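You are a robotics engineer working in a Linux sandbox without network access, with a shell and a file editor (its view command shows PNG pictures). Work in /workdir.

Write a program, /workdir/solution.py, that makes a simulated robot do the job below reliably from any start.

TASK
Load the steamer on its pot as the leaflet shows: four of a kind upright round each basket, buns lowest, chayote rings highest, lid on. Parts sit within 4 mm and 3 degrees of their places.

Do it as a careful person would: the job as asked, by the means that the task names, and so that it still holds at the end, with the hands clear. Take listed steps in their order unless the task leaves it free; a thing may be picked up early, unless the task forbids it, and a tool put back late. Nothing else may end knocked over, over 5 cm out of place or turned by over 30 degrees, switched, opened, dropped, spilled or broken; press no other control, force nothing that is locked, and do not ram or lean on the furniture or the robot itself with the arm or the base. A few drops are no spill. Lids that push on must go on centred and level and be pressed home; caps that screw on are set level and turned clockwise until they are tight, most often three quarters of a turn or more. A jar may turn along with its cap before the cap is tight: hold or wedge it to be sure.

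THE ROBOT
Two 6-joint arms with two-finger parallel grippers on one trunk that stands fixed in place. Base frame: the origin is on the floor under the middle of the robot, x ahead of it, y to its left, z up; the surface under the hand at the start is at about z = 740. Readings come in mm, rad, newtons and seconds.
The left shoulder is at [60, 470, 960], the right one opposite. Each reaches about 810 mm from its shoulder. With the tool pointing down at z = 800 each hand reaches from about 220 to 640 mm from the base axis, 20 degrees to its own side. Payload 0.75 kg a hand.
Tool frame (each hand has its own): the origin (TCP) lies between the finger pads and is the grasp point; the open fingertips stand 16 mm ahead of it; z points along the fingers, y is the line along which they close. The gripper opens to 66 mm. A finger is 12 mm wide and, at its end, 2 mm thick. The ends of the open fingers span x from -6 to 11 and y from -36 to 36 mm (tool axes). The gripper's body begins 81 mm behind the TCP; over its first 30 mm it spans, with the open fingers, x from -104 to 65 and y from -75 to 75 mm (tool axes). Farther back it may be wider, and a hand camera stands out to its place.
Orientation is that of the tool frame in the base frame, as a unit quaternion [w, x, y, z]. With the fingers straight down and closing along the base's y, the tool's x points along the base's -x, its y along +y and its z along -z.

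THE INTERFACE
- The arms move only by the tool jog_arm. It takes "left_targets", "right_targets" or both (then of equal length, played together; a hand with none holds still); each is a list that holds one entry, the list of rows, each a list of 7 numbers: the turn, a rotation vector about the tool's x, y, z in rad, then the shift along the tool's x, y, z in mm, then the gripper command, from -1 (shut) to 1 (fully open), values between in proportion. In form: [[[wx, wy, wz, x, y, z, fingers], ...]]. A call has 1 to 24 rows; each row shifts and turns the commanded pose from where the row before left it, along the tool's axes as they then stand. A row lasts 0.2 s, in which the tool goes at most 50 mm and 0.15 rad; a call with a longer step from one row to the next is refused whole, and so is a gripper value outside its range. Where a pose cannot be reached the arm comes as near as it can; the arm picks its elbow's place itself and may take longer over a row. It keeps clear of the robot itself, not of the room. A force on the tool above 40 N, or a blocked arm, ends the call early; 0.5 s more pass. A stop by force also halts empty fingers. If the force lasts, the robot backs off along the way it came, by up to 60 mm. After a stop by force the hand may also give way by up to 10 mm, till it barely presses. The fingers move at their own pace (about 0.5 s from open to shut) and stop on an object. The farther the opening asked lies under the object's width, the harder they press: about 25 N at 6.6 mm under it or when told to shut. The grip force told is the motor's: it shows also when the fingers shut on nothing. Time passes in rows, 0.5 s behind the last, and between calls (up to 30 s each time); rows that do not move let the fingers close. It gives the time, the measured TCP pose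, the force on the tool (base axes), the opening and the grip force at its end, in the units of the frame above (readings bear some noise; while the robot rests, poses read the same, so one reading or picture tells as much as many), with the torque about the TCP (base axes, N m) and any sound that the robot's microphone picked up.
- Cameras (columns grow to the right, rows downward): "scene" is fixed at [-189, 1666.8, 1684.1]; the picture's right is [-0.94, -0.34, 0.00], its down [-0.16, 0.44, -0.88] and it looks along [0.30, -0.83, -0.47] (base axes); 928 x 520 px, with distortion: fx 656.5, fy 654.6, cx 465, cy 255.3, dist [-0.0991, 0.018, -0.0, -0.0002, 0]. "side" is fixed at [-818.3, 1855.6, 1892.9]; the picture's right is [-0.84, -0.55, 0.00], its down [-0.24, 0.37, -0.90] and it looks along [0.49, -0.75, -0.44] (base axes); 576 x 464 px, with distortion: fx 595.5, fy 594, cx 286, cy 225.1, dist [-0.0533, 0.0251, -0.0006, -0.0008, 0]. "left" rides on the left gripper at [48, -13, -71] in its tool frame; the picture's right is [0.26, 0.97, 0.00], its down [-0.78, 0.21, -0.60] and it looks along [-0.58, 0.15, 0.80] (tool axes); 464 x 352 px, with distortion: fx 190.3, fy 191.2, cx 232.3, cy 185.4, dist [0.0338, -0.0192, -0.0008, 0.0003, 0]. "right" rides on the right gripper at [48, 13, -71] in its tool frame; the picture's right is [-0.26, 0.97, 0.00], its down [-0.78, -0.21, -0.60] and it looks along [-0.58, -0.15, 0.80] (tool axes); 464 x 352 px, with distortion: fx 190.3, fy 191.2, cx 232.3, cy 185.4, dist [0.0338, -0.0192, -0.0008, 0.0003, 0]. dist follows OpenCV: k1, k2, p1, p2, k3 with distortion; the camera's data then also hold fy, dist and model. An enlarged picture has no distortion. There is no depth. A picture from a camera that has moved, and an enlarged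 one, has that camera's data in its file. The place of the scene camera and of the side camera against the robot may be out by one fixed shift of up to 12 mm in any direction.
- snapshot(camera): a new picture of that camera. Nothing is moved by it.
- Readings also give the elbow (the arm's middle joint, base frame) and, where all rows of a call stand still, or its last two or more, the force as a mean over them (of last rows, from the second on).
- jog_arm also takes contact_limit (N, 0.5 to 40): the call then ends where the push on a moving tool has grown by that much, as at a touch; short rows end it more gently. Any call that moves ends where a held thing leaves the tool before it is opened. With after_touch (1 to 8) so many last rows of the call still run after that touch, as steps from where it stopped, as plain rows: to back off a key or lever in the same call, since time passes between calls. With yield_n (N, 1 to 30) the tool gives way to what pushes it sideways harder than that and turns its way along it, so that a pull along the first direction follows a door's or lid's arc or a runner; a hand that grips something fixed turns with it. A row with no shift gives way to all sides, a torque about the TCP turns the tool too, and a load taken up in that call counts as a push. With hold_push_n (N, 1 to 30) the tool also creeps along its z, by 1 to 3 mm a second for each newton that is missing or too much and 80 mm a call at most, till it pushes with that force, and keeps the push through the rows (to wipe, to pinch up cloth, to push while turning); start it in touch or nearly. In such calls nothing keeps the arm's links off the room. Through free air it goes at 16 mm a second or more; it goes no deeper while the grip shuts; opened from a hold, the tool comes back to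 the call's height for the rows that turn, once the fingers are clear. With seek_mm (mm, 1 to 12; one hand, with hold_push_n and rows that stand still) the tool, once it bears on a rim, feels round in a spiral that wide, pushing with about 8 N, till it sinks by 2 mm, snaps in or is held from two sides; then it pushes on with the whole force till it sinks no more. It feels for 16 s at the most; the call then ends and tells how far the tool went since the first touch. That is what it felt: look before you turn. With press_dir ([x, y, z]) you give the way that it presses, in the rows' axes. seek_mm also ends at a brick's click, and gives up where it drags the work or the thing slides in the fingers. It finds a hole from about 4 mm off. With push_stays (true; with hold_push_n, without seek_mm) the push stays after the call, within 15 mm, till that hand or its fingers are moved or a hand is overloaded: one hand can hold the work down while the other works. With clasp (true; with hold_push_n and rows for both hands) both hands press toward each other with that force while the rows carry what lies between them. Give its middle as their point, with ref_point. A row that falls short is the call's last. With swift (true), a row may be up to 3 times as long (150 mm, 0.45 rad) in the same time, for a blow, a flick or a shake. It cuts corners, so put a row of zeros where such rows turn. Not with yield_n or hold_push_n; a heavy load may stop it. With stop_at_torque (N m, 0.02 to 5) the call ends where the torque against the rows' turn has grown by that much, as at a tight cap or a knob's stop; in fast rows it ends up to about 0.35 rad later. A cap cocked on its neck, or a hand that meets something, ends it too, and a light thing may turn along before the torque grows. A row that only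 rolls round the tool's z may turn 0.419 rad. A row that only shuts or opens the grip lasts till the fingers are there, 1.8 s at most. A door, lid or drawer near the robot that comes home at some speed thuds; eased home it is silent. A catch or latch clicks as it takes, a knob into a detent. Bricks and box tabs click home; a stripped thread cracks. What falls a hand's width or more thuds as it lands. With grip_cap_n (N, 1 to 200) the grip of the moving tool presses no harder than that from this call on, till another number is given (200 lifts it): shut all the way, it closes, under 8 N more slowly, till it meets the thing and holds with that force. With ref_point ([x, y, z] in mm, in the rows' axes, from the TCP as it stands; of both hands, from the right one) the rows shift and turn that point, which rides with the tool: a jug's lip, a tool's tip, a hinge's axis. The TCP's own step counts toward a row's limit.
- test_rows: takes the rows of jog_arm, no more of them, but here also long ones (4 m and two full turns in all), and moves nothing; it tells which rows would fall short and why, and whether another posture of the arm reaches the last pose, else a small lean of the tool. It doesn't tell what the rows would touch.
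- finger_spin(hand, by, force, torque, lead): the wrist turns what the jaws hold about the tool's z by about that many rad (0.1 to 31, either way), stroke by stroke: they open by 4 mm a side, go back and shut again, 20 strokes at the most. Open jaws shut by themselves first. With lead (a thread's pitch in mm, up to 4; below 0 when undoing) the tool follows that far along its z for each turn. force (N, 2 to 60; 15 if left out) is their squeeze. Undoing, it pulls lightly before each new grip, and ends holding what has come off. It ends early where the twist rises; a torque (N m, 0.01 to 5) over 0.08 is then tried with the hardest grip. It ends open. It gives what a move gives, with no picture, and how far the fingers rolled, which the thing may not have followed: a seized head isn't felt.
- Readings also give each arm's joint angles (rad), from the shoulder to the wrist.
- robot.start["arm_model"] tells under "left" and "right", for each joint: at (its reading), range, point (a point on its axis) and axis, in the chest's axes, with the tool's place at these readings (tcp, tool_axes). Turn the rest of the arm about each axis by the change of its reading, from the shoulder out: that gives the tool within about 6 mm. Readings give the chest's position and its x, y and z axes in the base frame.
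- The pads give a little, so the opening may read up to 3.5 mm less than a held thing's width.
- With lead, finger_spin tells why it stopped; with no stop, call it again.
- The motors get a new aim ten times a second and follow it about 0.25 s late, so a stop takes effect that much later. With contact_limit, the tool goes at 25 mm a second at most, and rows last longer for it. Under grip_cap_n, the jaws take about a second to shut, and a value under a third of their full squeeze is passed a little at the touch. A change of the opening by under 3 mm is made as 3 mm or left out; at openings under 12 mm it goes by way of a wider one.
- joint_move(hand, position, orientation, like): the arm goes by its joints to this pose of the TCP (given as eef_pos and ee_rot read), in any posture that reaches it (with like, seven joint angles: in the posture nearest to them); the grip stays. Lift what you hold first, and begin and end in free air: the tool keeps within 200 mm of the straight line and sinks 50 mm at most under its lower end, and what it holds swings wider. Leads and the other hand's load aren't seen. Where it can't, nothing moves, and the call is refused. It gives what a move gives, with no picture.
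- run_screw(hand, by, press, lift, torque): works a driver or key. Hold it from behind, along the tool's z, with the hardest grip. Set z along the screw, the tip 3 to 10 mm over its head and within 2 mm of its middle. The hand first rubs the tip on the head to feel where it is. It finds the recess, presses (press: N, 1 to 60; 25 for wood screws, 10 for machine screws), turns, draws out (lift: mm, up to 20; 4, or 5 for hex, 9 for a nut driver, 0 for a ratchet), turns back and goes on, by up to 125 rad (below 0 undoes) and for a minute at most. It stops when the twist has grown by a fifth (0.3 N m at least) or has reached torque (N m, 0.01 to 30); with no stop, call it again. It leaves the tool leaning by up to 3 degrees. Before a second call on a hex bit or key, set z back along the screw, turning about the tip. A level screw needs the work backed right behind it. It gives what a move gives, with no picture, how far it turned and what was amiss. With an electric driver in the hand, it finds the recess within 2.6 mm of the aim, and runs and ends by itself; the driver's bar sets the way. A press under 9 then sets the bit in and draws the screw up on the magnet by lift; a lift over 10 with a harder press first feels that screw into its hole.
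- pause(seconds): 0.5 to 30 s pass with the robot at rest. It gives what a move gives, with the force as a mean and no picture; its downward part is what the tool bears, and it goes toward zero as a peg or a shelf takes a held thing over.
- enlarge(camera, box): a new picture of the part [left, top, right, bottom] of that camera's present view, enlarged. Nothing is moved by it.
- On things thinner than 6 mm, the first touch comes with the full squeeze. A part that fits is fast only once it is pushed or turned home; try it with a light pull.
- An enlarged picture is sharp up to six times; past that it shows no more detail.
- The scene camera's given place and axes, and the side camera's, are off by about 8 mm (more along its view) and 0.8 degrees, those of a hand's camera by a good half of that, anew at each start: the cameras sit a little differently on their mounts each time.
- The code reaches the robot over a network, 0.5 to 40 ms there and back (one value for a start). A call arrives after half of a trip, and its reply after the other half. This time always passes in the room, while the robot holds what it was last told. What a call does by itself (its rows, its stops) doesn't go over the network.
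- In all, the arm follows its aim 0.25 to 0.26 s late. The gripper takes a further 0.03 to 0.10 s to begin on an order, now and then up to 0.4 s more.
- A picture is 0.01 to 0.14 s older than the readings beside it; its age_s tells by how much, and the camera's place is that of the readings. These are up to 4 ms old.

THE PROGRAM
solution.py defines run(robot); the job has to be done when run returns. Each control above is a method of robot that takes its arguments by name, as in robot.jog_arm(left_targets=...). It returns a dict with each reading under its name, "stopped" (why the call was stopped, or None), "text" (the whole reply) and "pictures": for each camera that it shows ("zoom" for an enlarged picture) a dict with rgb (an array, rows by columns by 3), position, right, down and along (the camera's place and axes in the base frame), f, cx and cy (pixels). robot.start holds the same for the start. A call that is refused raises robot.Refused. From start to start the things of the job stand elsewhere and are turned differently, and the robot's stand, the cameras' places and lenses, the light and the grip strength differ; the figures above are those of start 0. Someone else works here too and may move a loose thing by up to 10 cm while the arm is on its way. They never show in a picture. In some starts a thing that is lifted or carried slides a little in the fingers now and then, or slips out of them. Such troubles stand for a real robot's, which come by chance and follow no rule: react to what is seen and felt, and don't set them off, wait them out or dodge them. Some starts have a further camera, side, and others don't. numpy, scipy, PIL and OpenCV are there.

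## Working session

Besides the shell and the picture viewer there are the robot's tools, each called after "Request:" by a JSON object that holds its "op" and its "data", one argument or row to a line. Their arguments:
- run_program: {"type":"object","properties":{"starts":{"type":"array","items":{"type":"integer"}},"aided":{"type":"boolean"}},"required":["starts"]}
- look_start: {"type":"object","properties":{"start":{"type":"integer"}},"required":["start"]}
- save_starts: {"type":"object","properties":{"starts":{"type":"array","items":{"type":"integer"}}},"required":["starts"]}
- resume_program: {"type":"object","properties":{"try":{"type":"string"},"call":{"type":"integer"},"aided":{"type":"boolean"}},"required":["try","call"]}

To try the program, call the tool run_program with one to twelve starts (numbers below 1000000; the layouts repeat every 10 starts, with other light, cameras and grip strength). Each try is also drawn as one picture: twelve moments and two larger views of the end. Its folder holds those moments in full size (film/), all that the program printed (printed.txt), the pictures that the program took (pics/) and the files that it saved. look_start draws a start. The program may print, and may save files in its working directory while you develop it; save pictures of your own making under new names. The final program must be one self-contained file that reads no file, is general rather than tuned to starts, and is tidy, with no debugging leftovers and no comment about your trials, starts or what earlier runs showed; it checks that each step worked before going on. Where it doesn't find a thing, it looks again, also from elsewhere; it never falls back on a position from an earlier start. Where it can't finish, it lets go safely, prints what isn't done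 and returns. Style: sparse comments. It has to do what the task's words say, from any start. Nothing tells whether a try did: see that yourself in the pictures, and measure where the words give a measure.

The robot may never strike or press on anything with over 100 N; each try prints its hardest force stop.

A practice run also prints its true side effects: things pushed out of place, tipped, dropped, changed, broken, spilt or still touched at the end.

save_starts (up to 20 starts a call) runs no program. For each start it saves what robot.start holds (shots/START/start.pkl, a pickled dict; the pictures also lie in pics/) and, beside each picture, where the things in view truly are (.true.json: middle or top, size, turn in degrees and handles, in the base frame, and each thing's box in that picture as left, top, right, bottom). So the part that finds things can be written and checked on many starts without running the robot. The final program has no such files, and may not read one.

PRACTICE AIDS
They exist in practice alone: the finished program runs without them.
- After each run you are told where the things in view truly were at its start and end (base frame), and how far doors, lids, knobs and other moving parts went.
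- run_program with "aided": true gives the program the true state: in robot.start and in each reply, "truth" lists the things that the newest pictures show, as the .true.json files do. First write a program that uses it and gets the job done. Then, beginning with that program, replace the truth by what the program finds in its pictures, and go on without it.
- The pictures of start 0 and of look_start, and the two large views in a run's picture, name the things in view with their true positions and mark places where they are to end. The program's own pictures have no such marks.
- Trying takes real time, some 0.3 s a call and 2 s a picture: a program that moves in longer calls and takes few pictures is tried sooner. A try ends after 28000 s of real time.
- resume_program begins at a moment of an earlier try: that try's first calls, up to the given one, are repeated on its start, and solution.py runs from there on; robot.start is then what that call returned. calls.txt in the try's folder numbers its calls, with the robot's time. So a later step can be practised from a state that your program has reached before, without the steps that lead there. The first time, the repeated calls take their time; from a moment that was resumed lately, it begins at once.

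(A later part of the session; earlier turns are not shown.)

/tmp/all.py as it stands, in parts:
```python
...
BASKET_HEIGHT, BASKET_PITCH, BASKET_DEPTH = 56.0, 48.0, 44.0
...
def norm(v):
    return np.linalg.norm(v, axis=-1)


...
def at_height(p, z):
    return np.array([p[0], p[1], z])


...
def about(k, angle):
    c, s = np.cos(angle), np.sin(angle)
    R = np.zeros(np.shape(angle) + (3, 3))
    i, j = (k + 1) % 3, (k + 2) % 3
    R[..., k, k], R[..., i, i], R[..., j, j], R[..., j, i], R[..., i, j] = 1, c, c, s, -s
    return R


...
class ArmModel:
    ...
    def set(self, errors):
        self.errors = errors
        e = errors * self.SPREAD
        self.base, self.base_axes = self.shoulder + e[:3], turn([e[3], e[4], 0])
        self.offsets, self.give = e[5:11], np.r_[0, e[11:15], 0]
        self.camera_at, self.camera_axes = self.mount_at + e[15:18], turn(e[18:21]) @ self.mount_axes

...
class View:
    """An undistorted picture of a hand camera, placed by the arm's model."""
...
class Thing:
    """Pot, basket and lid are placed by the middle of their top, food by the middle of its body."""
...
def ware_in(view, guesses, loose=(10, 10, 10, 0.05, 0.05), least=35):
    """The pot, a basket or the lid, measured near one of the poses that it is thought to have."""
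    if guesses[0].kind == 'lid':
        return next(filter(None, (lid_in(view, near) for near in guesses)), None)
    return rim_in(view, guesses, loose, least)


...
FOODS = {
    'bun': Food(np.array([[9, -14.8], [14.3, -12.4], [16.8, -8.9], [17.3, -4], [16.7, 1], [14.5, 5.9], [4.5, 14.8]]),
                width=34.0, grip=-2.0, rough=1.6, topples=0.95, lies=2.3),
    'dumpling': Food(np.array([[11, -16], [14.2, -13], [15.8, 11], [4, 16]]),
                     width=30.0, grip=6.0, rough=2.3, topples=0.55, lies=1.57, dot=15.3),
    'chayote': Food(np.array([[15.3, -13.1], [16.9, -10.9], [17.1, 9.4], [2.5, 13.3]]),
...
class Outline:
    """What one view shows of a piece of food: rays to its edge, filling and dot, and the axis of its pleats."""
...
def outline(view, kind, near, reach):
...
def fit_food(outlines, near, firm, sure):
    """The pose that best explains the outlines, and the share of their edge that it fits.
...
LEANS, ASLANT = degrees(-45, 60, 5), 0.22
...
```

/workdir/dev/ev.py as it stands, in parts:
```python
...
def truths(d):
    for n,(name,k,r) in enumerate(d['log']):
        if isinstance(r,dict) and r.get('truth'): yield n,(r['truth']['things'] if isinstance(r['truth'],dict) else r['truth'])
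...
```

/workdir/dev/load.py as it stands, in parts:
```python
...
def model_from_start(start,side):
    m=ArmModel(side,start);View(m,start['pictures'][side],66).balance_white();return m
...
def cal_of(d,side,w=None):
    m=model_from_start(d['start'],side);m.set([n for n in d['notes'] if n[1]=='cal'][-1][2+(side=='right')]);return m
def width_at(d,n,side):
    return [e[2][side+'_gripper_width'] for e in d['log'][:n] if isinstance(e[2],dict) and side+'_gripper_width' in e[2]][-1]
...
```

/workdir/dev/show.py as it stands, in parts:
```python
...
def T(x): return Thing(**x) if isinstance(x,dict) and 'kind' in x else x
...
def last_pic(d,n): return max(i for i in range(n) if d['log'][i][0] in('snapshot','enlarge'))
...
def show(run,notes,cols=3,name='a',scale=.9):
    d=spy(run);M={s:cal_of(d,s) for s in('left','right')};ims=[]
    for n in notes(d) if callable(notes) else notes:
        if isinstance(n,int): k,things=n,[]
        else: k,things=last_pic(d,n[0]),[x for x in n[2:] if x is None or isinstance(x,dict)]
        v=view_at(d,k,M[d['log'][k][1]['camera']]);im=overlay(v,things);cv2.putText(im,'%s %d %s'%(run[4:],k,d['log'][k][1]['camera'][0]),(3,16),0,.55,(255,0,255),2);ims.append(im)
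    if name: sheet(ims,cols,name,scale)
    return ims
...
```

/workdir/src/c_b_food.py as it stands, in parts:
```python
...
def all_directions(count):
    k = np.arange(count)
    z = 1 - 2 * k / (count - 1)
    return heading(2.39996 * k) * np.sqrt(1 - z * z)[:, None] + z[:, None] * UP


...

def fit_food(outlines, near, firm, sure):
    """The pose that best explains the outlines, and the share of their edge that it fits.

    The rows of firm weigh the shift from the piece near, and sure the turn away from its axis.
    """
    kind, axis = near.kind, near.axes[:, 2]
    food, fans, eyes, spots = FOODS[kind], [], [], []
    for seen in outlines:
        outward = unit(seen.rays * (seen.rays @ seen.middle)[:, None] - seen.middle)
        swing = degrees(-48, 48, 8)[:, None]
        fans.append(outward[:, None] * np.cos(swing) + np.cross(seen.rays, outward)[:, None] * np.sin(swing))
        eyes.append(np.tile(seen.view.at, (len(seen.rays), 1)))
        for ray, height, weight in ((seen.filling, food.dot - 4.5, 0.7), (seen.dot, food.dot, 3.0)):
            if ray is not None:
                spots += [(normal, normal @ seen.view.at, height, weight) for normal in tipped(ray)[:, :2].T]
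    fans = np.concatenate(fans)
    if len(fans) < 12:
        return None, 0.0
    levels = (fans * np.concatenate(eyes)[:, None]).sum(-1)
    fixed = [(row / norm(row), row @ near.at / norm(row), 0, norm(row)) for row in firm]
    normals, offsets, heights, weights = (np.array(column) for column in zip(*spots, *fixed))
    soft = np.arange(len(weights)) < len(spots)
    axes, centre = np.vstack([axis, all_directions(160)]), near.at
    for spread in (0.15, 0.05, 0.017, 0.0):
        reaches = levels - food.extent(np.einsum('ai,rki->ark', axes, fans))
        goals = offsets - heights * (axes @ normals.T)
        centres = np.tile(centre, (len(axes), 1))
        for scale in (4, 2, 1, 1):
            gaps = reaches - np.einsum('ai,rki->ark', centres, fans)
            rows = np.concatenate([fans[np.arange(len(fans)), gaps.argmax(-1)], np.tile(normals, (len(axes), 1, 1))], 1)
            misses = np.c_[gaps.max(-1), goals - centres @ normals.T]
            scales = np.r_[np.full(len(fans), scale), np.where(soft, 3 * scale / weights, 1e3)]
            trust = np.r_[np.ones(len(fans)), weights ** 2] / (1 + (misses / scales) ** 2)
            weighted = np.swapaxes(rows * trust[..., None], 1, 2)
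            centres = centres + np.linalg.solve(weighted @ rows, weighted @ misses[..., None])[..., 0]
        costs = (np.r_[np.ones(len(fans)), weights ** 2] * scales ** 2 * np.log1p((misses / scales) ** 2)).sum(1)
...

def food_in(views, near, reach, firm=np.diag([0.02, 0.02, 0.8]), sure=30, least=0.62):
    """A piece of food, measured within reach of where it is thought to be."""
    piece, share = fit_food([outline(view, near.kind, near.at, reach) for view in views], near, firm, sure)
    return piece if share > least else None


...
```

View /workdir/v/a.png

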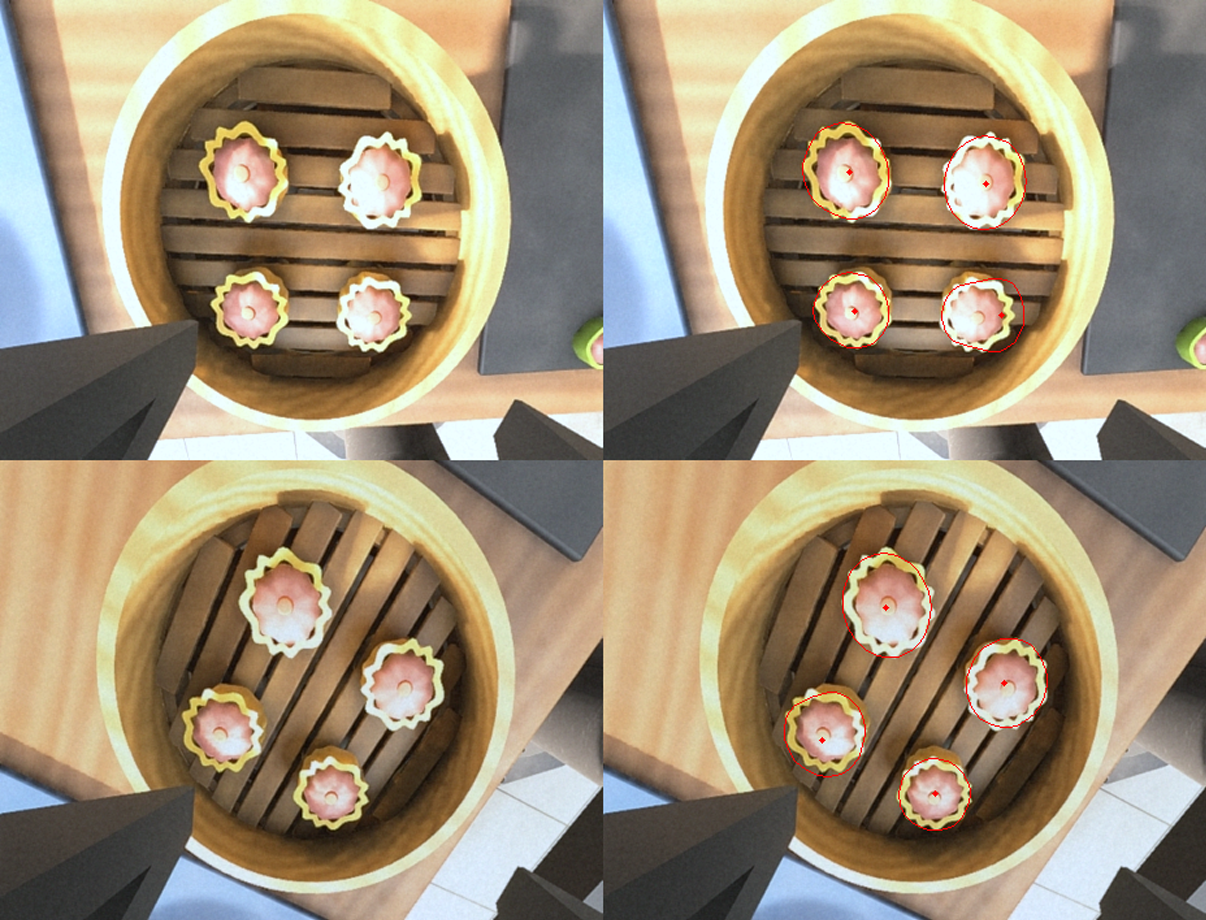

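```bash
cd /workdir; cat dev/load.py dev/ev.py; ls runs | sed 's/_.*//' | uniq -c | tail -12; df -h . | tail -1
```

```text
import glob,pickle,time,sys,json,os
def _src(upto='z'):
    return ''.join(open(f).read() for f in sorted(glob.glob('/workdir/src/?_*.py')) if os.path.basename(f)[0]<=upto)
exec(compile(_src(),'/tmp/all.py','exec'));open('/tmp/all.py','w').write(_src())
np.set_printoptions(precision=2,suppress=True,linewidth=200)
def sheet(ims,cols=4,name='a',scale=1):
    ims=[np.clip(i,0,255).astype(np.uint8) for i in ims];ims=[i if i.ndim==3 else np.dstack([i]*3) for i in ims]
    H=max(i.shape[0] for i in ims);W=max(i.shape[1] for i in ims)
    ims=[np.pad(i,((0,H-i.shape[0]),(0,W-i.shape[1]),(0,0))) for i in ims]
    while len(ims)%cols: ims.append(ims[0]*0)
    im=np.vstack([np.hstack(ims[i:i+cols]) for i in range(0,len(ims),cols)])
    if scale!=1: im=cv2.resize(im,None,fx=scale,fy=scale,interpolation=cv2.INTER_AREA if scale<1 else cv2.INTER_CUBIC)
    cv2.imwrite(f'/workdir/v/{name}.png',im[...,::-1])
def dots(im,u,col=(0,255,0),r=0,k=1):
    for p in np.reshape(u,(-1,2)):
        if np.abs(p).max()<5000: cv2.circle(im,(int(round((p[0]+.5)*k-.5)),int(round((p[1]+.5)*k-.5))),r,col,-1)
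def start_of(s): return pickle.load(open(f'/workdir/shots/{s}/start.pkl','rb'))
def truth_of(s):
    th={}
    for f in glob.glob(f'/workdir/shots/{s}/pics/*.true.json'):
        for t in json.load(open(f))['things']: th[(t['name'],tuple(t['centre']))]=t
    return list(th.values())
def spy(run):
    d=pickle.load(open(glob.glob(f'/workdir/runs/{run}/spy.pkl')[0],'rb'));return d
def pic_of(entry):
    p=list(entry[2]['pictures'].values())[0];return {**p,'rgb':cv2.imdecode(p['rgb'],1)}
def aims_of(d,side):
    out=[];p=R=None
    for n,(name,k,r) in enumerate(d['log']):
        if name=='joint_move' and k['hand']==side:
            w,x,y,z=k['orientation'];p=np.array(k['position']);R=Rotation.from_quat([x,y,z,w]).as_matrix();A=[solve_chain(p-SHOULDER[side],R)]
        elif name=='jog_arm' and side+'_targets' in k:
            A=[]
            for row in k[side+'_targets'][0]:
                p=p+R@row[3:6];R=R@turn(row[:3]);A.append(solve_chain(p-SHOULDER[side],R))
        elif name=='pause' and p is not None: A=[solve_chain(p-SHOULDER[side],R)]
        else: continue
        pp,RR=read_pose(r,side);out.append((n,np.array(A),solve_chain(pp-SHOULDER[side],RR),r))
    return out

def model_from_start(start,side):
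    m=ArmModel(side,start);View(m,start['pictures'][side],66).balance_white();return m
class Replay:
    """Feeds a logged try back to the program; raises End where the log is used up or the calls differ."""
    class Refused(Exception): pass
    class End(BaseException): pass
    def __init__(s,run): s.d=spy(run);s.start=s.d['start'];s.n=0;s.notes=[];s.t=0
    @property
    def log(s): return range(s.n)
    def __getattr__(s,name):
        def call(**k):
            if s.n>=len(s.d['log']) or s.d['log'][s.n][0]!=name: raise Replay.End(f'{s.n} {name}')
            r=s.d['log'][s.n][2];s.n+=1
            if isinstance(r,str): raise s.Refused(r)
            return {**r,'pictures':{c:{**p,'rgb':cv2.imdecode(p['rgb'],1)} for c,p in r['pictures'].items()}}
        return call
def pics(d,side=None): return [(n,pic_of(e)) for n,e in enumerate(d['log']) if e[0] in('snapshot','enlarge') and side in(None,e[1]['camera'])]
def cal_of(d,side,w=None):
    m=model_from_start(d['start'],side);m.set([n for n in d['notes'] if n[1]=='cal'][-1][2+(side=='right')]);return m
def width_at(d,n,side):
    return [e[2][side+'_gripper_width'] for e in d['log'][:n] if isinstance(e[2],dict) and side+'_gripper_width' in e[2]][-1]
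def view_at(d,n,m):
    side=d['log'][n][1]['camera'];return View(m,pic_of(d['log'][n]),width_at(d,n,side))
exec(open('/workdir/dev/show.py').read().split("if __name__")[0])
def truths(d):
    for n,(name,k,r) in enumerate(d['log']):
        if isinstance(r,dict) and r.get('truth'): yield n,(r['truth']['things'] if isinstance(r['truth'],dict) else r['truth'])
def final(d):
    st={};pot=None
    for n,tt in truths(d):
        pot=next((t for t in tt if 'pot' in t['name']),pot)
        if not pot: continue
        for t in tt:
            c=np.array(t['centre'],float);off=c-pot['centre']
            if 'pot' in t['name'] or norm(off[:2])>60: continue
            if 'basket' in t['name'] or 'lid' in t['name']:
                if min(abs(c[2]-z) for z in(830,878,926,970))<2: st['B%d'%round((c[2]-782)/48)]=(off[:2],wrap(t['yaw']-pot['yaw'],90))
            elif min(abs(c[2]-z) for z in(829,878,923))<2:
                S=37*heading(np.radians(pot['yaw'])+degrees(45,315,90))[:,:2];i=norm(S-off[:2]).argmin();st['F%d%d'%(round((c[2]-782)/48),i)]=(off[:2]-S[i],0)
    return st
if __name__=='__main__':
  for run in sorted(sum([glob.glob('/workdir/runs/'+a) for a in sys.argv[1:]],[])):
    run=run.split('/')[-1];d=spy(run);st=final(d);bel={};off=np.zeros(2);lv=0;last={}
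    for i,n in enumerate(d['notes']):
        last[n[1]]=n
        if n[1]=='done' and not (i+1<len(d['notes']) and d['notes'][i+1][1]=='T'):
            lv+=1;w=last['watch'];off=off+(w[3]['at']-w[4]['at'])[:2];bel['B%d'%lv]=(off,n[5])
    print(run,' | '.join('%s true %s %+.0f bel %s %+.1f'%(k,st[k][0].astype(int) if k in st else '?',st[k][1] if k in st else 0,bel[k][0].round(1),bel[k][1]) for k in bel))
    print('      food',*['%.1f'%norm(v[0]) for k,v in sorted(st.items()) if k[0]=='F'])
      1 010
      2 011
      4 012
      2 013
      4 014
      4 015
      1 016
     10 017
      1 018
      1 019
     10 020
     10 021
/dev/vda        252G  7.0G   75G   9% /
```

```bash
cd /workdir; python3 dev/ev.py '021_*'
```

```text
021_start100 B1 true [-1  0] +0 bel [-0.2 -0.4] +0.0
      food 0.7 3.6 0.7 1.3
021_start101 B1 true [0 1] +1 bel [-0.4  1.1] +0.2 | B2 true [-1  1] +1 bel [-1.5  1.5] +0.3 | B3 true [0 1] +2 bel [-0.9  1.4] +0.0 | B4 true ? +0 bel [-0.8 -0.4] +0.2
      food 0.5 0.5 1.4 1.4 2.9 2.1 2.4 0.9 0.7 1.4 0.8 1.8
021_start102 B1 true [-1 -1] +0 bel [-0.8 -0.9] -0.2 | B2 true [0 1] +1 bel [-0.3  0.2] -0.1 | B3 true [0 1] +0 bel [0.3 0.4] +0.1 | B4 true ? +0 bel [ 0.3 -0.5] -0.1
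      food 0.7 0.9 0.9 1.8 1.7 0.8 0.5 0.5 1.8 1.8 0.9 2.7
021_start103 B1 true [0 0] +0 bel [0.5 0.1] -0.3 | B2 true [-1 -1] -2 bel [-1.7 -1. ] +0.2 | B3 true [ 1 -1] +0 bel [-0.8 -1.8] +0.4 | B4 true [-13  12] +1 bel [-0.4 -2.8] -0.1
      food 0.8 1.8 1.6 1.2 3.0 3.0 0.8 3.0 2.0 1.3 2.4 2.4
021_start104 B1 true [-1  0] +0 bel [-1.1 -0.2] +0.2 | B2 true [-2  0] +0 bel [-1.5 -0.1] +0.3 | B3 true [-3 -1] +0 bel [-2.6 -1.1] -0.3 | B4 true ? +0 bel [-1.7 -0.6] -0.5
      food 1.2 1.0 1.3 1.7 1.2 1.3 1.7 1.2 2.0 2.5 1.7 1.3
021_start105 B1 true [-1 -1] +0 bel [-1.3  0.1] -0.1 | B2 true [-1  0] +1 bel [-0.8  0.6] +0.1 | B3 true [0 1] +1 bel [-0.3  1.1] +0.1 | B4 true ? +0 bel [1. 0.] -0.4
      food 1.9 1.2 1.4 2.0 1.1 1.4 1.4 2.0 0.3 0.3 1.2 0.3
021_start106 B1 true [ 0 -1] +0 bel [-0.2 -0.4] +0.8 | B2 true [ 0 -1] +0 bel [ 0.3 -0.5] -0.1 | B3 true [-1  0] +0 bel [-0.7  0.2] +0.6 | B4 true ? +0 bel [-0.9  0.4] -0.3
      food 1.0 2.0 0.2 1.1 0.8 2.2 1.1 1.3 1.6 0.2 1.1 1.0
021_start107 B1 true [-1  0] +0 bel [-0.8 -0.2] -0.0 | B2 true [-1  0] +0 bel [-0.7  0.7] +0.1
      food 0.4 1.0 1.4 0.8 0.8 2.4 1.0 2.4
021_start108 B1 true [ 0 -1] -1 bel [ 0.5 -0.1] -0.3 | B2 true [ 0 -2] +0 bel [-0.2 -1.8] +0.1 | B3 true [ 0 -2] +0 bel [-0.2 -2.1] +0.1 | B4 true ? +0 bel [-1.7 -1.4] -0.1
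      food 0.9 0.6 0.6 1.7 1.7 2.5 1.7 1.8 0.9 0.6 0.6 0.9
021_start109 B1 true [-1  0] +0 bel [-0.9 -0.1] +0.3 | B2 true [-1  0] +0 bel [-0.6 -0.6] -0.0 | B3 true [-1  1] +0 bel [-0.8 -0.3] +0.1 | B4 true ? +0 bel [-0.3  0.4] +0.5
      food 1.3 1.1 1.3 1.9 1.7 2.7 1.0 3.0 0.3 1.6 1.3 1.2
```

```bash
cd /workdir; cat > /tmp/z2.py <<'E'
exec(open('/workdir/dev/ev.py').read().split("if __name__=='__main__':\n  for run")[0])
out=[]
for run in sorted(glob.glob('/workdir/runs/02[01]_*')+glob.glob('/workdir/runs/017_*')):
    run=run.split('/')[-1]
    try: d=spy(run);M={s:cal_of(d,s) for s in('left','right')}
    except Exception as e: print(run,'x',e);continue
    tr=dict(truths(d))
    if not tr: print(run,'no truth');continue
    for n in d['notes']:
        if n[1] in('check','left'):
            k=last_pic(d,n[0]);tt=tr.get(k)
            if not tt: continue
            ps=n[3:] if n[1]=='check' else [n[2]]
            side=d['log'][k][1]['camera']
            out.append(dict(run=run,k=k,what=n[1],pieces=ps,truth=tt,pic=d['log'][k][2]['pictures'],width=width_at(d,k,side),side=side,start={**d['start']},errors=[x for x in d['notes'] if x[1]=='cal'][-1][2+(side=='right')]))
    print(run,len(out),end='; ')
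starts={o['run']:o.pop('start') for o in out}
pickle.dump((out,starts),open('/workdir/dev/served.pkl','wb'))
print(out[0]['truth'][:3])
E
python3 /tmp/z2.py; cat src/c_a_ware.py | sed -n 95,176p
```

```text
017_start0 18; 017_start1 38; 017_start2 48; 017_start3 48; 017_start4 49; 017_start5 75; 017_start6 91; 017_start7 93; 017_start8 117; 017_start9 136; 020_start0 151; 020_start1 151; 020_start2 170; 020_start3 190; 020_start4 214; 020_start5 235; 020_start6 254; 020_start7 270; 020_start8 290; 020_start9 306; 021_start100 342; 021_start101 357; 021_start102 375; 021_start103 390; 021_start104 410; 021_start105 426; 021_start106 443; 021_start107 486; 021_start108 503; 021_start109 522; [{'name': 'small steamer pot', 'centre': [466.0, 77.0, 775.0], 'size': [213.0, 154.0, 70.0], 'yaw': -11.0, 'tilt': 0, 'foot_top_z': [740.0, 810.0]}, {'name': 'small bamboo basket', 'centre': [467.0, 77.0, 830.0], 'size': [150.0, 150.0, 56.0], 'yaw': 169.0, 'tilt': 0, 'foot_top_z': [802.0, 858.0]}, {'name': 'white bun', 'centre': [497.0, -170.0, 765.0], 'size': [35.0, 33.0, 30.0], 'yaw': -8.0, 'tilt': 0, 'foot_top_z': [750.0, 780.0]}]
    def waves(x, reach):
        origin, turned = frame(x)
        spots = (view.at - origin + rays * ((origin - view.at) @ turned[:, 2] / (rays @ turned[:, 2]))[:, None]) @ turned[:, :2]
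        weights = np.exp(-(radii / reach) ** 2)
        return (weights * shade) @ np.exp(1j * np.pi * spots @ [[1, 1], [1, -1]] / WEAVE_PITCH) / weights.sum()

    def fading(x, reach):
        return -np.sqrt(np.abs(waves(x, reach)).prod())

    x = min(itertools.product([0], [0], degrees(-45, 42, 3), (-0.05, 0, 0.05)), key=lambda x: fading(x, 30))
    for reach in (30, 90):
        options = {'initial_simplex': x + 0.02 * np.eye(5, 4), 'xatol': 5e-4, 'fatol': 1e-4}
        x = minimize(fading, x, args=(reach,), method='Nelder-Mead', options=options).x
    origin, turned = frame(x)
    shift = np.angle(waves(x, 90) * [-1, 1]) @ [[1, 1], [1, -1]] * WEAVE_PITCH / (2 * np.pi)
    return origin + turned @ np.r_[shift, 2], turned, -fading(x, 90) / shade.std()


def lid_in(view, near):
    at, axes = near.at, near.axes
    for _ in range(2):
        at, axes, contrast = weave(view, at, axes)
        cells = square(2, 1).reshape(-1, 2)
        middles = at + WEAVE_PITCH * cells @ axes[:, :2].T
        rings = [middles[:, None] + circle(np.zeros(3), radius, 60, axes[:, 2]) for radius in (73, 77)]
        seen = view.sees(rings[0]) & view.sees(rings[1])
        steps = norm(sample(view.rgb, view.project(rings[0])) - sample(view.rgb, view.project(rings[1])))
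        edges = (np.minimum(steps, 70) * seen).sum(1) / (seen.sum(1) + 5)
        at, axes = middles[edges.argmax()], axes @ about(2, cells[edges.argmax()].sum() % 2 * np.pi / 2)
    if contrast > 0.25 and edges.max() > 15:
        return Thing('lid', at, axes @ about(2, np.pi * (axes[:, 0] @ near.axes[:, 0] < 0)))


def rim_contrast(view, centres, axis, band):
    """How well rims with these middles lie on the picture's edges."""
    rings = [centres[..., None, :] + circle(np.zeros(3), radius, 60, axis) for radius in (band[0] + 2, np.mean(band), band[1] - 2)]
    outside, top, inside = (sample(view.rgb, view.project(ring)) for ring in rings)
    seen = view.sees(rings[0]) & view.sees(rings[2])
    edges = np.sqrt(np.minimum(norm(top - outside), 70) * np.minimum(norm(top - inside) + 10, 70))
    return (edges * seen).sum(-1) / (seen.sum(-1) + 5)


def rim_in(view, guesses, loose, least):
    kind, fits = guesses[0].kind, []
    band = POT_BAND if kind == 'pot' else BASKET_BAND
    for near in guesses:
        axis, shifts = near.axes[:, 2], square(15, 1.5).reshape(-1, 2) @ near.axes[:, :2].T
        shift = shifts[(rim_contrast(view, near.at + shifts, axis, band) - 0.03 * norm(shifts) ** 2).argmax()]
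        for start in (near.at, near.at + shift):
            fit = fit_rim([view], start, band, loose, (4, 3, 2, 1.5), axis)
            if fit and len(fit[2][0].rays) > least and norm(fit[0] - near.at) < 28 and fit[2][0].share > 0.68:
                fits.append(fit[2][0])
        if near is guesses[0] and any(fit.share > 0.88 for fit in fits):
            break
    if fits:
        best = max(fits, key=lambda fit: rim_contrast(view, fit.centre, fit.axis, band) + 10 * fit.share)
        seen = Thing(kind, best.centre, tipped(best.axis) @ tipped(guesses[0].axes[:, 2]).T @ guesses[0].axes)
        return kind == 'basket' and along_slats(view, seen) or seen


def ware_in(view, guesses, loose=(10, 10, 10, 0.05, 0.05), least=35):
    """The pot, a basket or the lid, measured near one of the poses that it is thought to have."""
    if guesses[0].kind == 'lid':
        return next(filter(None, (lid_in(view, near) for near in guesses)), None)
    return rim_in(view, guesses, loose, least)


def baskets_in(view, centre, half):
    found = []
    for sighting in find_rims(view, BASKET_BAND, centre, half, 0):
        axes, contrast = slats(view, sighting.centre, sighting.axis)
        if contrast > SLAT_CONTRAST and view.steepness(sighting.centre) > 0.55:
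            found.append((Thing('basket', sighting.centre, axes), sighting))
    return found


def lids_in(view, centre, half):
    points, pixels, seen = view.plan_view(centre, half, 3.0)
    bamboo = sample(view.bamboo().astype(np.float32), pixels) * seen
    cover = [cv2.filter2D(bamboo, -1, disc(*radii, 3), borderType=cv2.BORDER_CONSTANT) for radii in ((0, 72), (81, 93))]
    guesses = [points[i, j] for i, j in peaks(cover[0] - 0.7 * cover[1], 0.45, 35) if view.steepness(points[i, j]) > 0.6]
    return [lid for lid in (lid_in(view, Thing('lid', at, np.eye(3))) for at in guesses) if lid]
```

```bash
cd /workdir; cat > /tmp/z3.py <<'E'
exec(open('/workdir/dev/show.py').read().split("if __name__")[0])
recs,starts=pickle.load(open('/workdir/dev/served.pkl','rb'))
def kind(t): return next((k for k,w in (('bun','bun'),('dumpling','dumpling'),('dumpling','siu'),('chayote','chayote')) if w in t['name']),None)
models={};cases=[]
for r in recs:
    key=(r['run'],r['side'])
    if key not in models: models[key]=model_from_start(starts[r['run']],r['side']);models[key].set(r['errors'])
    p=list(r['pic'].values())[0];v=View(models[key],{**p,'rgb':cv2.imdecode(p['rgb'],1)},r['width'])
    pot=next((t for t in r['truth'] if 'pot' in t['name']),None)
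    bs=[t for t in r['truth'] if 'basket' in t['name'] and t['centre'][2]>820]
    if not bs: continue
    b=max(bs,key=lambda t:t['centre'][2]);bc=np.array(b['centre'])+[0,0,28]
    ps=[T(x) for x in r['pieces']]
    if not ps: continue
    rim=ware_in(v,[Thing('basket',bc,about(2,np.radians(b['yaw'])))],(6,6,2,.003,.003),22)
    if not rim: continue
    off=rim.at-bc
    for t in r['truth']:
        c=np.array(t['centre'])
        if kind(t) and norm((c-bc)[:2])<62 and -40<c[2]-bc[2]<0:
            if r['what']=='left' and norm((c+off-ps[0].at)[:2])>15: continue
            k=kind(t);level=rim.at[2]-BASKET_DEPTH+FOODS[k].foot
            near=Thing(k,at_height(c+off+np.r_[np.random.default_rng(len(cases)).normal(0,1.2,2),0],level),np.eye(3))
            o=outline(v,k,near.at,12);o.view=type('V',(),{})();o.view=dict(at=v.at)
            cases.append(dict(run=r['run'],k=r['k'],what=r['what'],kind=k,true=c+off,tilt=t['tilt'],near=vars(near),outline=vars(o)))
pickle.dump(cases,open('/workdir/dev/served_cases.pkl','wb'));print(len(cases),{t['name'] for r in recs for t in r['truth']})
E
time python3 /tmp/z3.py
cat > /tmp/z4.py <<'E'
exec(open('/workdir/dev/show.py').read().split("if __name__")[0])
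from types import SimpleNamespace as NS
cases=pickle.load(open('/workdir/dev/served_cases.pkl','rb'))
def O(c): return Outline(**{**c['outline'],'view':NS(**c['outline']['view'])})
def report(name,f):
  for k in FOODS:
   for what in ('left','check'):
    E=[];bad=0;miss=0
    for c in cases:
        if c['kind']!=k or c['tilt']>5 or c['what']!=what: continue
        s=f(O(c),Thing(**c['near']))
        if s is None: miss+=1;continue
        if s.tilt>1.5*ASLANT: bad+=1;continue
        E.append(norm((s.at-c['true'])[:2]))
    print(name,k,what,len(E),'missed',miss,'tilted',bad,'err',np.percentile(E,[50,90,98,100]).round(1))
def cur(o,near):
    p,s=fit_food([o],near,np.diag([.02,.02,2.]),60);return p if s>.55 else None
if __name__=='__main__':
  print([(c['run'],c['k'],c['kind'],c['tilt']) for c in cases if c['tilt']>5])
  report('cur',cur)
E
time python3 /tmp/z4.py
```

```text
782 {'stuffed chayote ring', 'woven steamer lid', 'yellow pork dumpling', 'small steamer pot', 'small bamboo basket', 'white bun'}
[]
cur bun left 120 missed 2 tilted 0 err [0.8 1.4 1.7 2.2]
cur bun check 134 missed 0 tilted 3 err [0.8 1.4 1.8 1.9]
cur dumpling left 142 missed 0 tilted 0 err [1.1 2.2 2.9 3.1]
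cur dumpling check 145 missed 0 tilted 19 err [1.2 2.4 3.1 4. ]
cur chayote left 115 missed 0 tilted 0 err [1.3 2.6 3.2 3.5]
cur chayote check 102 missed 0 tilted 0 err [1.1 1.8 2.2 2.7]
real	1m23.322s
user	2m14.660s
sys	0m5.515s

real	0m18.334s
user	0m17.855s
sys	0m0.671s
```

```bash
cd /workdir; cat > /tmp/z5.py <<'E'
exec(open('/tmp/z4.py').read().split("if __name__=='__main__':\n  print")[0])
src=open('/workdir/src/c_b_food.py').read();s=src[src.index('def fit_food'):src.index('def food_in')]
s=s.replace('def fit_food','def fit_up').replace('np.vstack([axis, all_directions(160)])','axis[None]').replace('(0.15, 0.05, 0.017, 0.0)','(0,0)').replace('(4, 2, 1, 1)','SC').replace('food.dot - 4.5, 0.7','food.dot - FH, FW').replace('food.dot, 3.0','food.dot, DW')
exec(s)
def up(o,near):
    p,s=fit_up([o],near,np.diag([.02,.02,2.]),60);return p if s>.45 else None
SC=(4,2,1,1);FH,FW,DW=4.5,.7,3
report('up',up)
for k in('dumpling','chayote'):
  for nm,hs in(('dot',(-2,-1,0,1)),('filling',(-6,-4.5,-3,-1.5))):
   for h in hs:
    E=[];n=0
    for c in cases:
        if c['kind']!=k: continue
        o=O(c);n+=1;r=getattr(o,nm)
        if r is None: continue
        z=c['near']['at'][2]+FOODS[k].dot+h;p=o.view.at+r*(z-o.view.at[2])/r[2];E.append(norm((p-c['true'])[:2]))
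    print(k,nm,h,len(E),n,np.percentile(E,[50,90,98,100]).round(1))
E
time python3 /tmp/z5.py
```

```text
up bun left 120 missed 2 tilted 0 err [0.8 1.4 1.7 2. ]
up bun check 137 missed 0 tilted 0 err [0.8 1.4 1.5 1.6]
up dumpling left 142 missed 0 tilted 0 err [0.8 1.4 1.9 2.3]
up dumpling check 164 missed 0 tilted 0 err [0.9 1.4 1.8 2.1]
up chayote left 115 missed 0 tilted 0 err [0.7 1.2 1.5 2.1]
up chayote check 102 missed 0 tilted 0 err [0.8 1.2 1.5 1.8]
dumpling dot -2 286 306 [ 1.4  2.4 10.6 11.9]
dumpling dot -1 286 306 [ 1.2  2.3 10.5 11.9]
dumpling dot 0 286 306 [ 1.1  2.3 10.4 11.8]
dumpling dot 1 286 306 [ 1.2  2.3 10.3 11.8]
dumpling filling -6 305 306 [1.1 4.  7.1 8.5]
dumpling filling -4.5 305 306 [1.1 4.  6.7 8.3]
dumpling filling -3 305 306 [1.4 3.9 6.4 8.1]
dumpling filling -1.5 305 306 [1.7 4.2 6.4 7.9]
chayote dot -2 217 217 [0.9 1.5 1.7 1.9]
chayote dot -1 217 217 [0.8 1.4 1.6 1.9]
chayote dot 0 217 217 [0.7 1.3 1.6 2.1]
chayote dot 1 217 217 [0.8 1.4 1.7 2.2]
chayote filling -6 217 217 [0.9 1.9 3.7 5.1]
chayote filling -4.5 217 217 [1.  2.  3.6 4.7]
chayote filling -3 217 217 [1.1 2.1 3.4 4.4]
chayote filling -1.5 217 217 [1.3 2.7 3.5 4.4]
real	0m3.097s
user	0m3.173s
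sys	0m0.124s
```

```bash
cd /workdir; cat src/g_ware.py
```

```text
# ---------------------------------------------------------------- taking and leaving

def ease(arm, p, R, width, posts, own, rise, ground=TABLE):
    """Rates poses by the room round the hand and by how well the arm reaches them; own is what it grips."""
    q = arm.model.joints(p, R)
    good = arm.reaches(p, R, -0.06) & arm.reaches(p + rise * UP, R, -0.07) & (p[..., 0] > 195)
    rating = np.full(good.shape, -99.0)
    if good.any():
        p, R, q = p[good], R[good], q[good]
        near = [post for post in posts if apart(p, post.top).min() < post.radius + 220 and post.top[2] > MAT]
        fingers, housing = gripper_points(width)
        room = np.min([clearance(carried(p, R, fingers), near, ground - 2), clearance(carried(p, R, housing), near + own, MAT) - 5,
                       clearance(arm.forearm(q), posts + own) - 30], 0)
        strain = 8 * (0.65 + ELBOW_STRAIGHT - q[:, 2]).clip(0) + 25 * (0.03 - joint_margin(q)).clip(0)
        rating[good] = np.interp(room, [-20, 0.5, 5, 20], [-80, 0.5, 5.25, 6]) - strain - 1.2 * np.arccos(-R[:, 2, 2].clip(-1, 1))
    return rating


def joint_rating(taking, setting):
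    return np.minimum(taking, setting) + 0.2 * (taking + setting)


def wall_grips(radius):
    around, flip, lean = grid(degrees(0, 350, 10), (-1, 1), degrees(-30, 40, 10))
    R = tool_axes(around + flip * np.pi / 2, lean)
    return Grip(radius * heading(around) - 27 * UP - R @ FINGERTIP, R)


def knob_grips():
    yaw, lean = grid(degrees(0, 350, 10), degrees(-20, 50, 5))
    R = tool_axes(yaw, lean)
    return Grip((KNOB_HEIGHT - 4) * UP - R @ (PAD - [0, 0, 3]), R)


class Handler(Survey):

    def lose(self, thing, why):
        for things in (self.loose, self.served):
            if thing in things:
                things.remove(thing)
        raise Trouble(f'a {thing.kind} {why}')

    def seek(self, thing, look):
        """Gives a thing up if a look shows a new one of its kind, which is then taken to be it."""
        self.loose.remove(thing)
        known = self.loose[:]
        look()
        if any(other.kind == thing.kind and other not in known for other in self.loose):
            raise Trouble(f'a {thing.kind} has been moved')
        self.loose.append(thing)

    def take(self, arm, thing, p, R, opening, rise):
        """Hovers over a thing, corrects the grip at p, R by a last look, and shuts the fingers on it."""
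        food = FOODS.get(thing.kind)
        arm.preset_fingers(opening)
        for _ in range(2):
            self.move(arm, p + rise * UP, R, gap=110 if food else 35)
            if food:
                seen = food_in([arm.look_closely(surroundings(thing))], thing, 15, np.diag([0.02, 0.02, 2.0]), 150,
                               0.35 if thing in self.served else 0.5)
            else:
                seen = ware_in(arm.look(), [thing], (6, 6, 1, 0.004, 0.004), 10)
            self.log('hover', arm.side, thing, seen)
            if not seen or norm(seen.at - thing.at) > 15 or seen.tilt > thing.tilt + 0.5:
                raise Trouble(f'a {thing.kind} is not where it was')
            shift = seen.at - thing.at
            p, thing.at = p + shift, seen.at
            if norm(shift) < 6:
                break
        miss = arm.lower(p, R, PAD, 1.3, *((1.5, 1.5) if food or thing.kind == 'lid' else (3, 3)))
        self.log('down', miss)
        if norm(miss) > 6:
            raise Trouble(f'the hand did not get down to a {thing.kind}')
        arm.set_fingers(0, 3.5 if food else 200)
        p, R = arm.pose()
        if food:
            thing.at = thing.at - R[:, 1] * (R[:, 1] @ (thing.at - p))
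        self.log('shut', thing.kind, arm.width)
        if not grips_well(arm, thing):
            arm.set_fingers(opening)
            raise Trouble(f'the fingers missed a {thing.kind}')
        arm.hold(thing)
        arm.origin = p, R, opening, rise, self.served if thing in self.served else self.loose
        for things in (self.loose, self.served):
            if thing in things:
                things.remove(thing)

    def leave(self, arm, opening, rise, things):
        """Opens the fingers, lifts the hand, and enters what it held among the things."""
        thing = arm.holding()
        arm.set_fingers(opening)
        arm.let_go()
        things.append(thing)
        arm.rise(rise, 0.3)
        return thing

    def put_back(self, arm):
        p, R, opening, rise, things = arm.origin
        arm.rise(rise)
        self.move(arm, p + rise * UP, R, 0.7)
        arm.lower(p + UP, R, PAD, 2, 2, 2)
        self.leave(arm, opening, rise, things)


def grips_well(arm, thing):
    low, high = {'pot': (2, 12), 'basket': (1.8, 10), 'lid': (12, 24)}.get(thing.kind, (20, 47))
    return low < arm.width < high


# ---------------------------------------------------------------- baskets and lid

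class Stacker(Handler):
    """The left hand stacks, while the right camera watches."""

    def place_for(self, kind):
        """Where a basket or the lid is to sit, using its play to stay over the pot."""
        pot, below = self.stack[0], self.stack[-1]
        inward = at_height(pot.at - below.at, 0)
        return below.at + (LID_PITCH if kind == 'lid' else BASKET_PITCH) * UP + inward * min(1, 0.7 / (norm(inward) + 1e-9))

    def seated(self, thing):
        """The pose that a free thing over the stack may have sunk into, if any."""
        place = self.place_for(thing.kind)
        return [Thing(thing.kind, place, about(2, thing.yaw))] if apart(thing.at, place) < 30 else []

    def examine_ware(self, arm, thing):
        eyes = []
        for _ in range(2):
            self.aim_at(arm, thing.at, 200, 1.3, eyes)
            view = arm.look_closely(surroundings(thing))
            eyes.append(view.at)
            seen = ware_in(view, [thing] + self.seated(thing))
            if seen:
                thing.at, thing.axes = seen.at, seen.axes
                return
            self.seek(thing, lambda: self.notice_ware(arm.look(), thing.at, 200))
        self.lose(thing, 'is not where it was')

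    def plan_stacking(self, arm, thing, opening):
        """The grip, and the thing's axes as it comes down with one edge dipped."""
        grips, place = knob_grips() if thing.kind == 'lid' else wall_grips(72.2), self.place_for(thing.kind)
        dipped = unit((-grips.p - grips.R @ (FINGERTIP + [9, 0, 0])) * [1, 1, 0])
        yaws = self.stack[0].yaw + degrees(0, 270, 90 if thing.kind == 'lid' else 180)
        options = about(2, yaws)[:, None] @ turn(DIP * np.cross(UP, dipped))
        posts, eye = self.posts(thing), place + 190 * unit(at_height(arm.mate.shoulder - place, 0)) + 170 * UP
        taking = ease(arm, *grips.hand(thing.at, thing.axes), opening, posts, [Post(thing.at, 76)], 45)
        setting = np.array([ease(arm, *grips.hand(place, axes), opening, posts, [Post(place, 76)], 35) for axes in options])
        p, R = (part[setting > -9] for part in grips.hand(place, options))
        hindrance = np.zeros(setting.shape)
        hindrance[setting > -9] = (3 * (1.15 - arm.model.joints(p, R)[:, 2]).clip(0)
                                   + 6 * hidden_share(circle(place, 72, 12), eye, arm.body(p, R, 10)))
        rating = joint_rating(self.vary(taking), setting)
        which, index = np.unravel_index((rating - hindrance).argmax(), rating.shape)
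        self.log('plan', thing.kind, taking[index], setting[which, index], hindrance[which, index], grips[index])
        if rating[which, index] < -4:
            raise Trouble(f'no grip was found that takes the {thing.kind} to the steamer')
        return grips[index], options[which, index]

    def view_of_stack(self, arm, *things):
        """The other camera's view of the stack's top and of the things, without the hand."""
        view = arm.mate.look_closely(np.concatenate([surroundings(thing) for thing in (self.stack[-1], *things)]))
        for part in gripper_points(arm.width + 6):
            view.hide(carried(*arm.pose(), part))
        return view

    def watch(self, arm, thing):
        """Measures the thing in or under the hand, which may have sagged or slid."""
        view, (p, R) = self.view_of_stack(arm, thing), arm.pose()
        pad = p + R @ PAD
        hinge = unit(np.cross(UP, thing.at - pad)) if thing.kind == 'basket' else R[:, 1]
        swings = [np.zeros(3)] + [angle * axis for axis in (hinge, R[:, 1]) for angle in (0.12, -0.12, 0.24)]
        guesses = [Thing(thing.kind, pad + turn(swing) @ (thing.at - pad) - drop * UP, turn(swing) @ thing.axes)
                   for swing in swings for drop in (0, 8)]
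        seen = ware_in(view, guesses if arm.held else self.seated(thing) + guesses)
        self.log('watch', thing, seen, self.stack[-1])
        if seen and thing.kind == 'basket' and slats(view, seen.at, seen.axes[:, 2])[1] < SLAT_CONTRAST:
            seen = along_slats(arm.look(), seen)
            self.log('own', seen)
        if not seen:
            self.watched_from.append(view.at)
            raise Trouble(f'the {thing.kind} was not seen over the steamer')
        thing.at, thing.axes = seen.at, seen.axes
        if arm.held:
            arm.hold(thing)
        return thing

    def approach(self, arm, axes):
        """Carries the held thing to the stack, which is measured while the thing is still beside it."""
        place = self.place_for(arm.held.kind)
        way = unit(at_height(arm.shoulder - place, 0))
        arm.travel(*arm.grip.hand(place + 45 * UP + 150 * way, axes), self.posts(), 0.7)
        view = self.view_of_stack(arm)
        view.hide(arm.holding().hull())
        before = self.stack[-1].at
        if not self.track_stack(view):
            self.watched_from.append(view.at)
            raise Trouble('the steamer is not where it was')
        self.log('rim2', self.stack[-1].at - before)
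        arm.line(*arm.grip.hand(place + 45 * UP + 15 * way, axes), 0.5)
        held = self.watch(arm, arm.holding())
        own = held.kind == 'basket' and along_slats(arm.look(), held)
        if own:
            self.align_arms(np.clip(wrap(own.yaw - held.yaw, np.pi), -0.07, 0.07))
            held.axes = own.axes
            arm.hold(held)

    def align_arms(self, angle):
        """Turns the right arm's world about the stack, so that both cameras agree on headings."""
        pivot = self.stack[-1].at
        self.log('align', np.degrees(angle))
        self.right.model.swing(pivot, angle)
        for piece in self.loose:
            if piece.kind in FOODS:
                piece.at = pivot + about(2, angle) @ (piece.at - pivot)

    def seat(self, arm, axes):
        """Lowers the held thing until its foot is inside the rim below."""
        kind = arm.held.kind
        depth = BASKET_HEIGHT if kind == 'basket' else LID_PITCH + 8
        seat = self.place_for(kind) - depth * UP

        def steer(height, *tolerances):
            foot = arm.grip.point - depth * arm.grip.R[2]
            return arm.settle(seat + height * UP, foot, *tolerances, axes=axes @ arm.grip.R)

        def misfit():
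            held = self.watch(arm, arm.holding())
            return held.at - depth * held.axes[:, 2] - seat, turn_vector(held.axes @ axes.T)

        for _ in range(6):
            arm.line(*arm.grip.hand(seat + 20 * UP + depth * axes[:, 2], axes), 0.25)
            if norm(misfit()[1]) > 0.03:
                continue
            for _ in range(3):
                steer(14, 0.7, 2.0, 2.0)
                shift, spin = misfit()
                if norm(shift[:2]) < 1.1 and abs(spin[2]) < 0.016:
                    break
            self.log('over', shift, np.degrees(spin))
            for height, across in ((9, 1.0), (4, 2.0)):
                miss = steer(height, across, 2.5, 1.0, 4)
                self.log('step', miss, arm.reply['left_ft_force'])
            shift, spin = misfit()
            self.log('in', shift, np.degrees(spin), np.degrees(arm.held.tilt))
            if norm(shift[:2]) < 2.6 and shift[2] < 5.8 and arm.held.tilt < 0.075 and abs(spin[2]) < 0.025:
                return
        raise Trouble(f'the {kind} did not go into the rim below')

    def stack_up(self, kind):
        arm = self.left
        askew = [thing for thing in self.loose if thing.kind == kind and apart(thing.at, self.stack[-1].at) < 60]
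        thing, opening = askew[0] if askew else self.search(kind), 38 if kind == 'lid' else 22
        self.examine_ware(arm, thing)
        grip, axes = self.plan_stacking(arm, thing, opening)
        if askew:
            self.park(arm)
        clear_of = arm.body(*grip.hand(self.place_for(kind) + 25 * UP, axes), 10)
        self.aim_at(arm.mate, self.stack[-1].at + 55 * UP, 240, 0.72, self.watched_from, clear_of)
        if not askew and not self.track_stack(self.view_of_stack(arm)):
            self.watched_from.append(arm.mate.model.camera(arm.mate.q)[0])
            self.find_stack()
            raise Trouble('the steamer has been moved')
        self.take(arm, thing, *grip.hand(thing.at, thing.axes), opening, 45)
        arm.rise(35 if askew else 85)
        self.approach(arm, axes)
        self.seat(arm, axes)
        self.leave(arm, opening, 45, self.loose)
        self.watch(arm, thing)
        off, spin = thing.at - self.place_for(kind), wrap(thing.yaw - self.stack[0].yaw, np.pi / 2)
        self.log('done', kind, off, np.degrees(thing.tilt), np.degrees(spin))
        if abs(off[2]) > 2.5 or thing.tilt > 0.03 or abs(spin) > 0.03 or apart(thing.at, self.stack[0].at) > 3.2:
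            raise Trouble(f'the {kind} does not sit right')
        self.loose.remove(thing)
        self.stack.append(Thing(kind, thing.at, about(2, thing.yaw)))
        self.served.clear()
        self.watched_from.clear()

    def shift_pot(self):
        """Slides the empty pot over bare table, to where a hand reaches all round it."""
        pot, points = self.stack[0], self.ground + (POT_RIM - TABLE) * UP
        spans, home = np.array([apart(points, arm.shoulder) for arm in self.arms]), pot.at - sum(self.shifts)
        cost = (spans.min(0).clip(585) + 0.1 * apart(points, pot.at) + 3 * (spans[0] - 675).clip(0)
                + 20 * (apart(points, home) - 42).clip(0) + 1e4 * ((self.room < 84) | (points[:, 2] > POT_RIM)))
        for thing in self.loose:
            cost += 1e4 * (apart(points, thing.at) < (135 if thing.kind in FOODS else 190))
        if cost.min() > 1e4:
            raise Trouble('there is no room for the pot within reach')
        goal, grips, posts = points[cost.argmin()], wall_grips(73.0), self.posts(pot)
        ratings = [joint_rating(*(ease(arm, *grips.hand(at, pot.axes), 30, posts, [Post(at, 78)], 45) for at in (pot.at, goal)))
                   - 9 * (np.abs(unit(grips.p)[:, 0]) > 0.5) for arm in self.arms]
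        which, index = np.unravel_index(self.vary(np.array(ratings)).argmax(), np.shape(ratings))
        self.log('pot', pot, goal, which, ratings[which][index], grips[index])
        if ratings[which][index] < -4:
            raise Trouble('no grip was found for the pot')
        arm = self.arms[which]
        self.take(arm, pot, *grips[index].hand(pot.at, pot.axes), 30, 45)
        (p, R), start = arm.pose(), pot.at
        try:
            arm.line(p + at_height(goal - start, 0), R, 0.08)
        finally:
            self.leave(arm, 30, 45, [])
            pot.at, pot.axes = at_height(pot.at, POT_RIM), about(2, pot.yaw)
            self.shifts.append(pot.at - start)
        self.find_stack()
```

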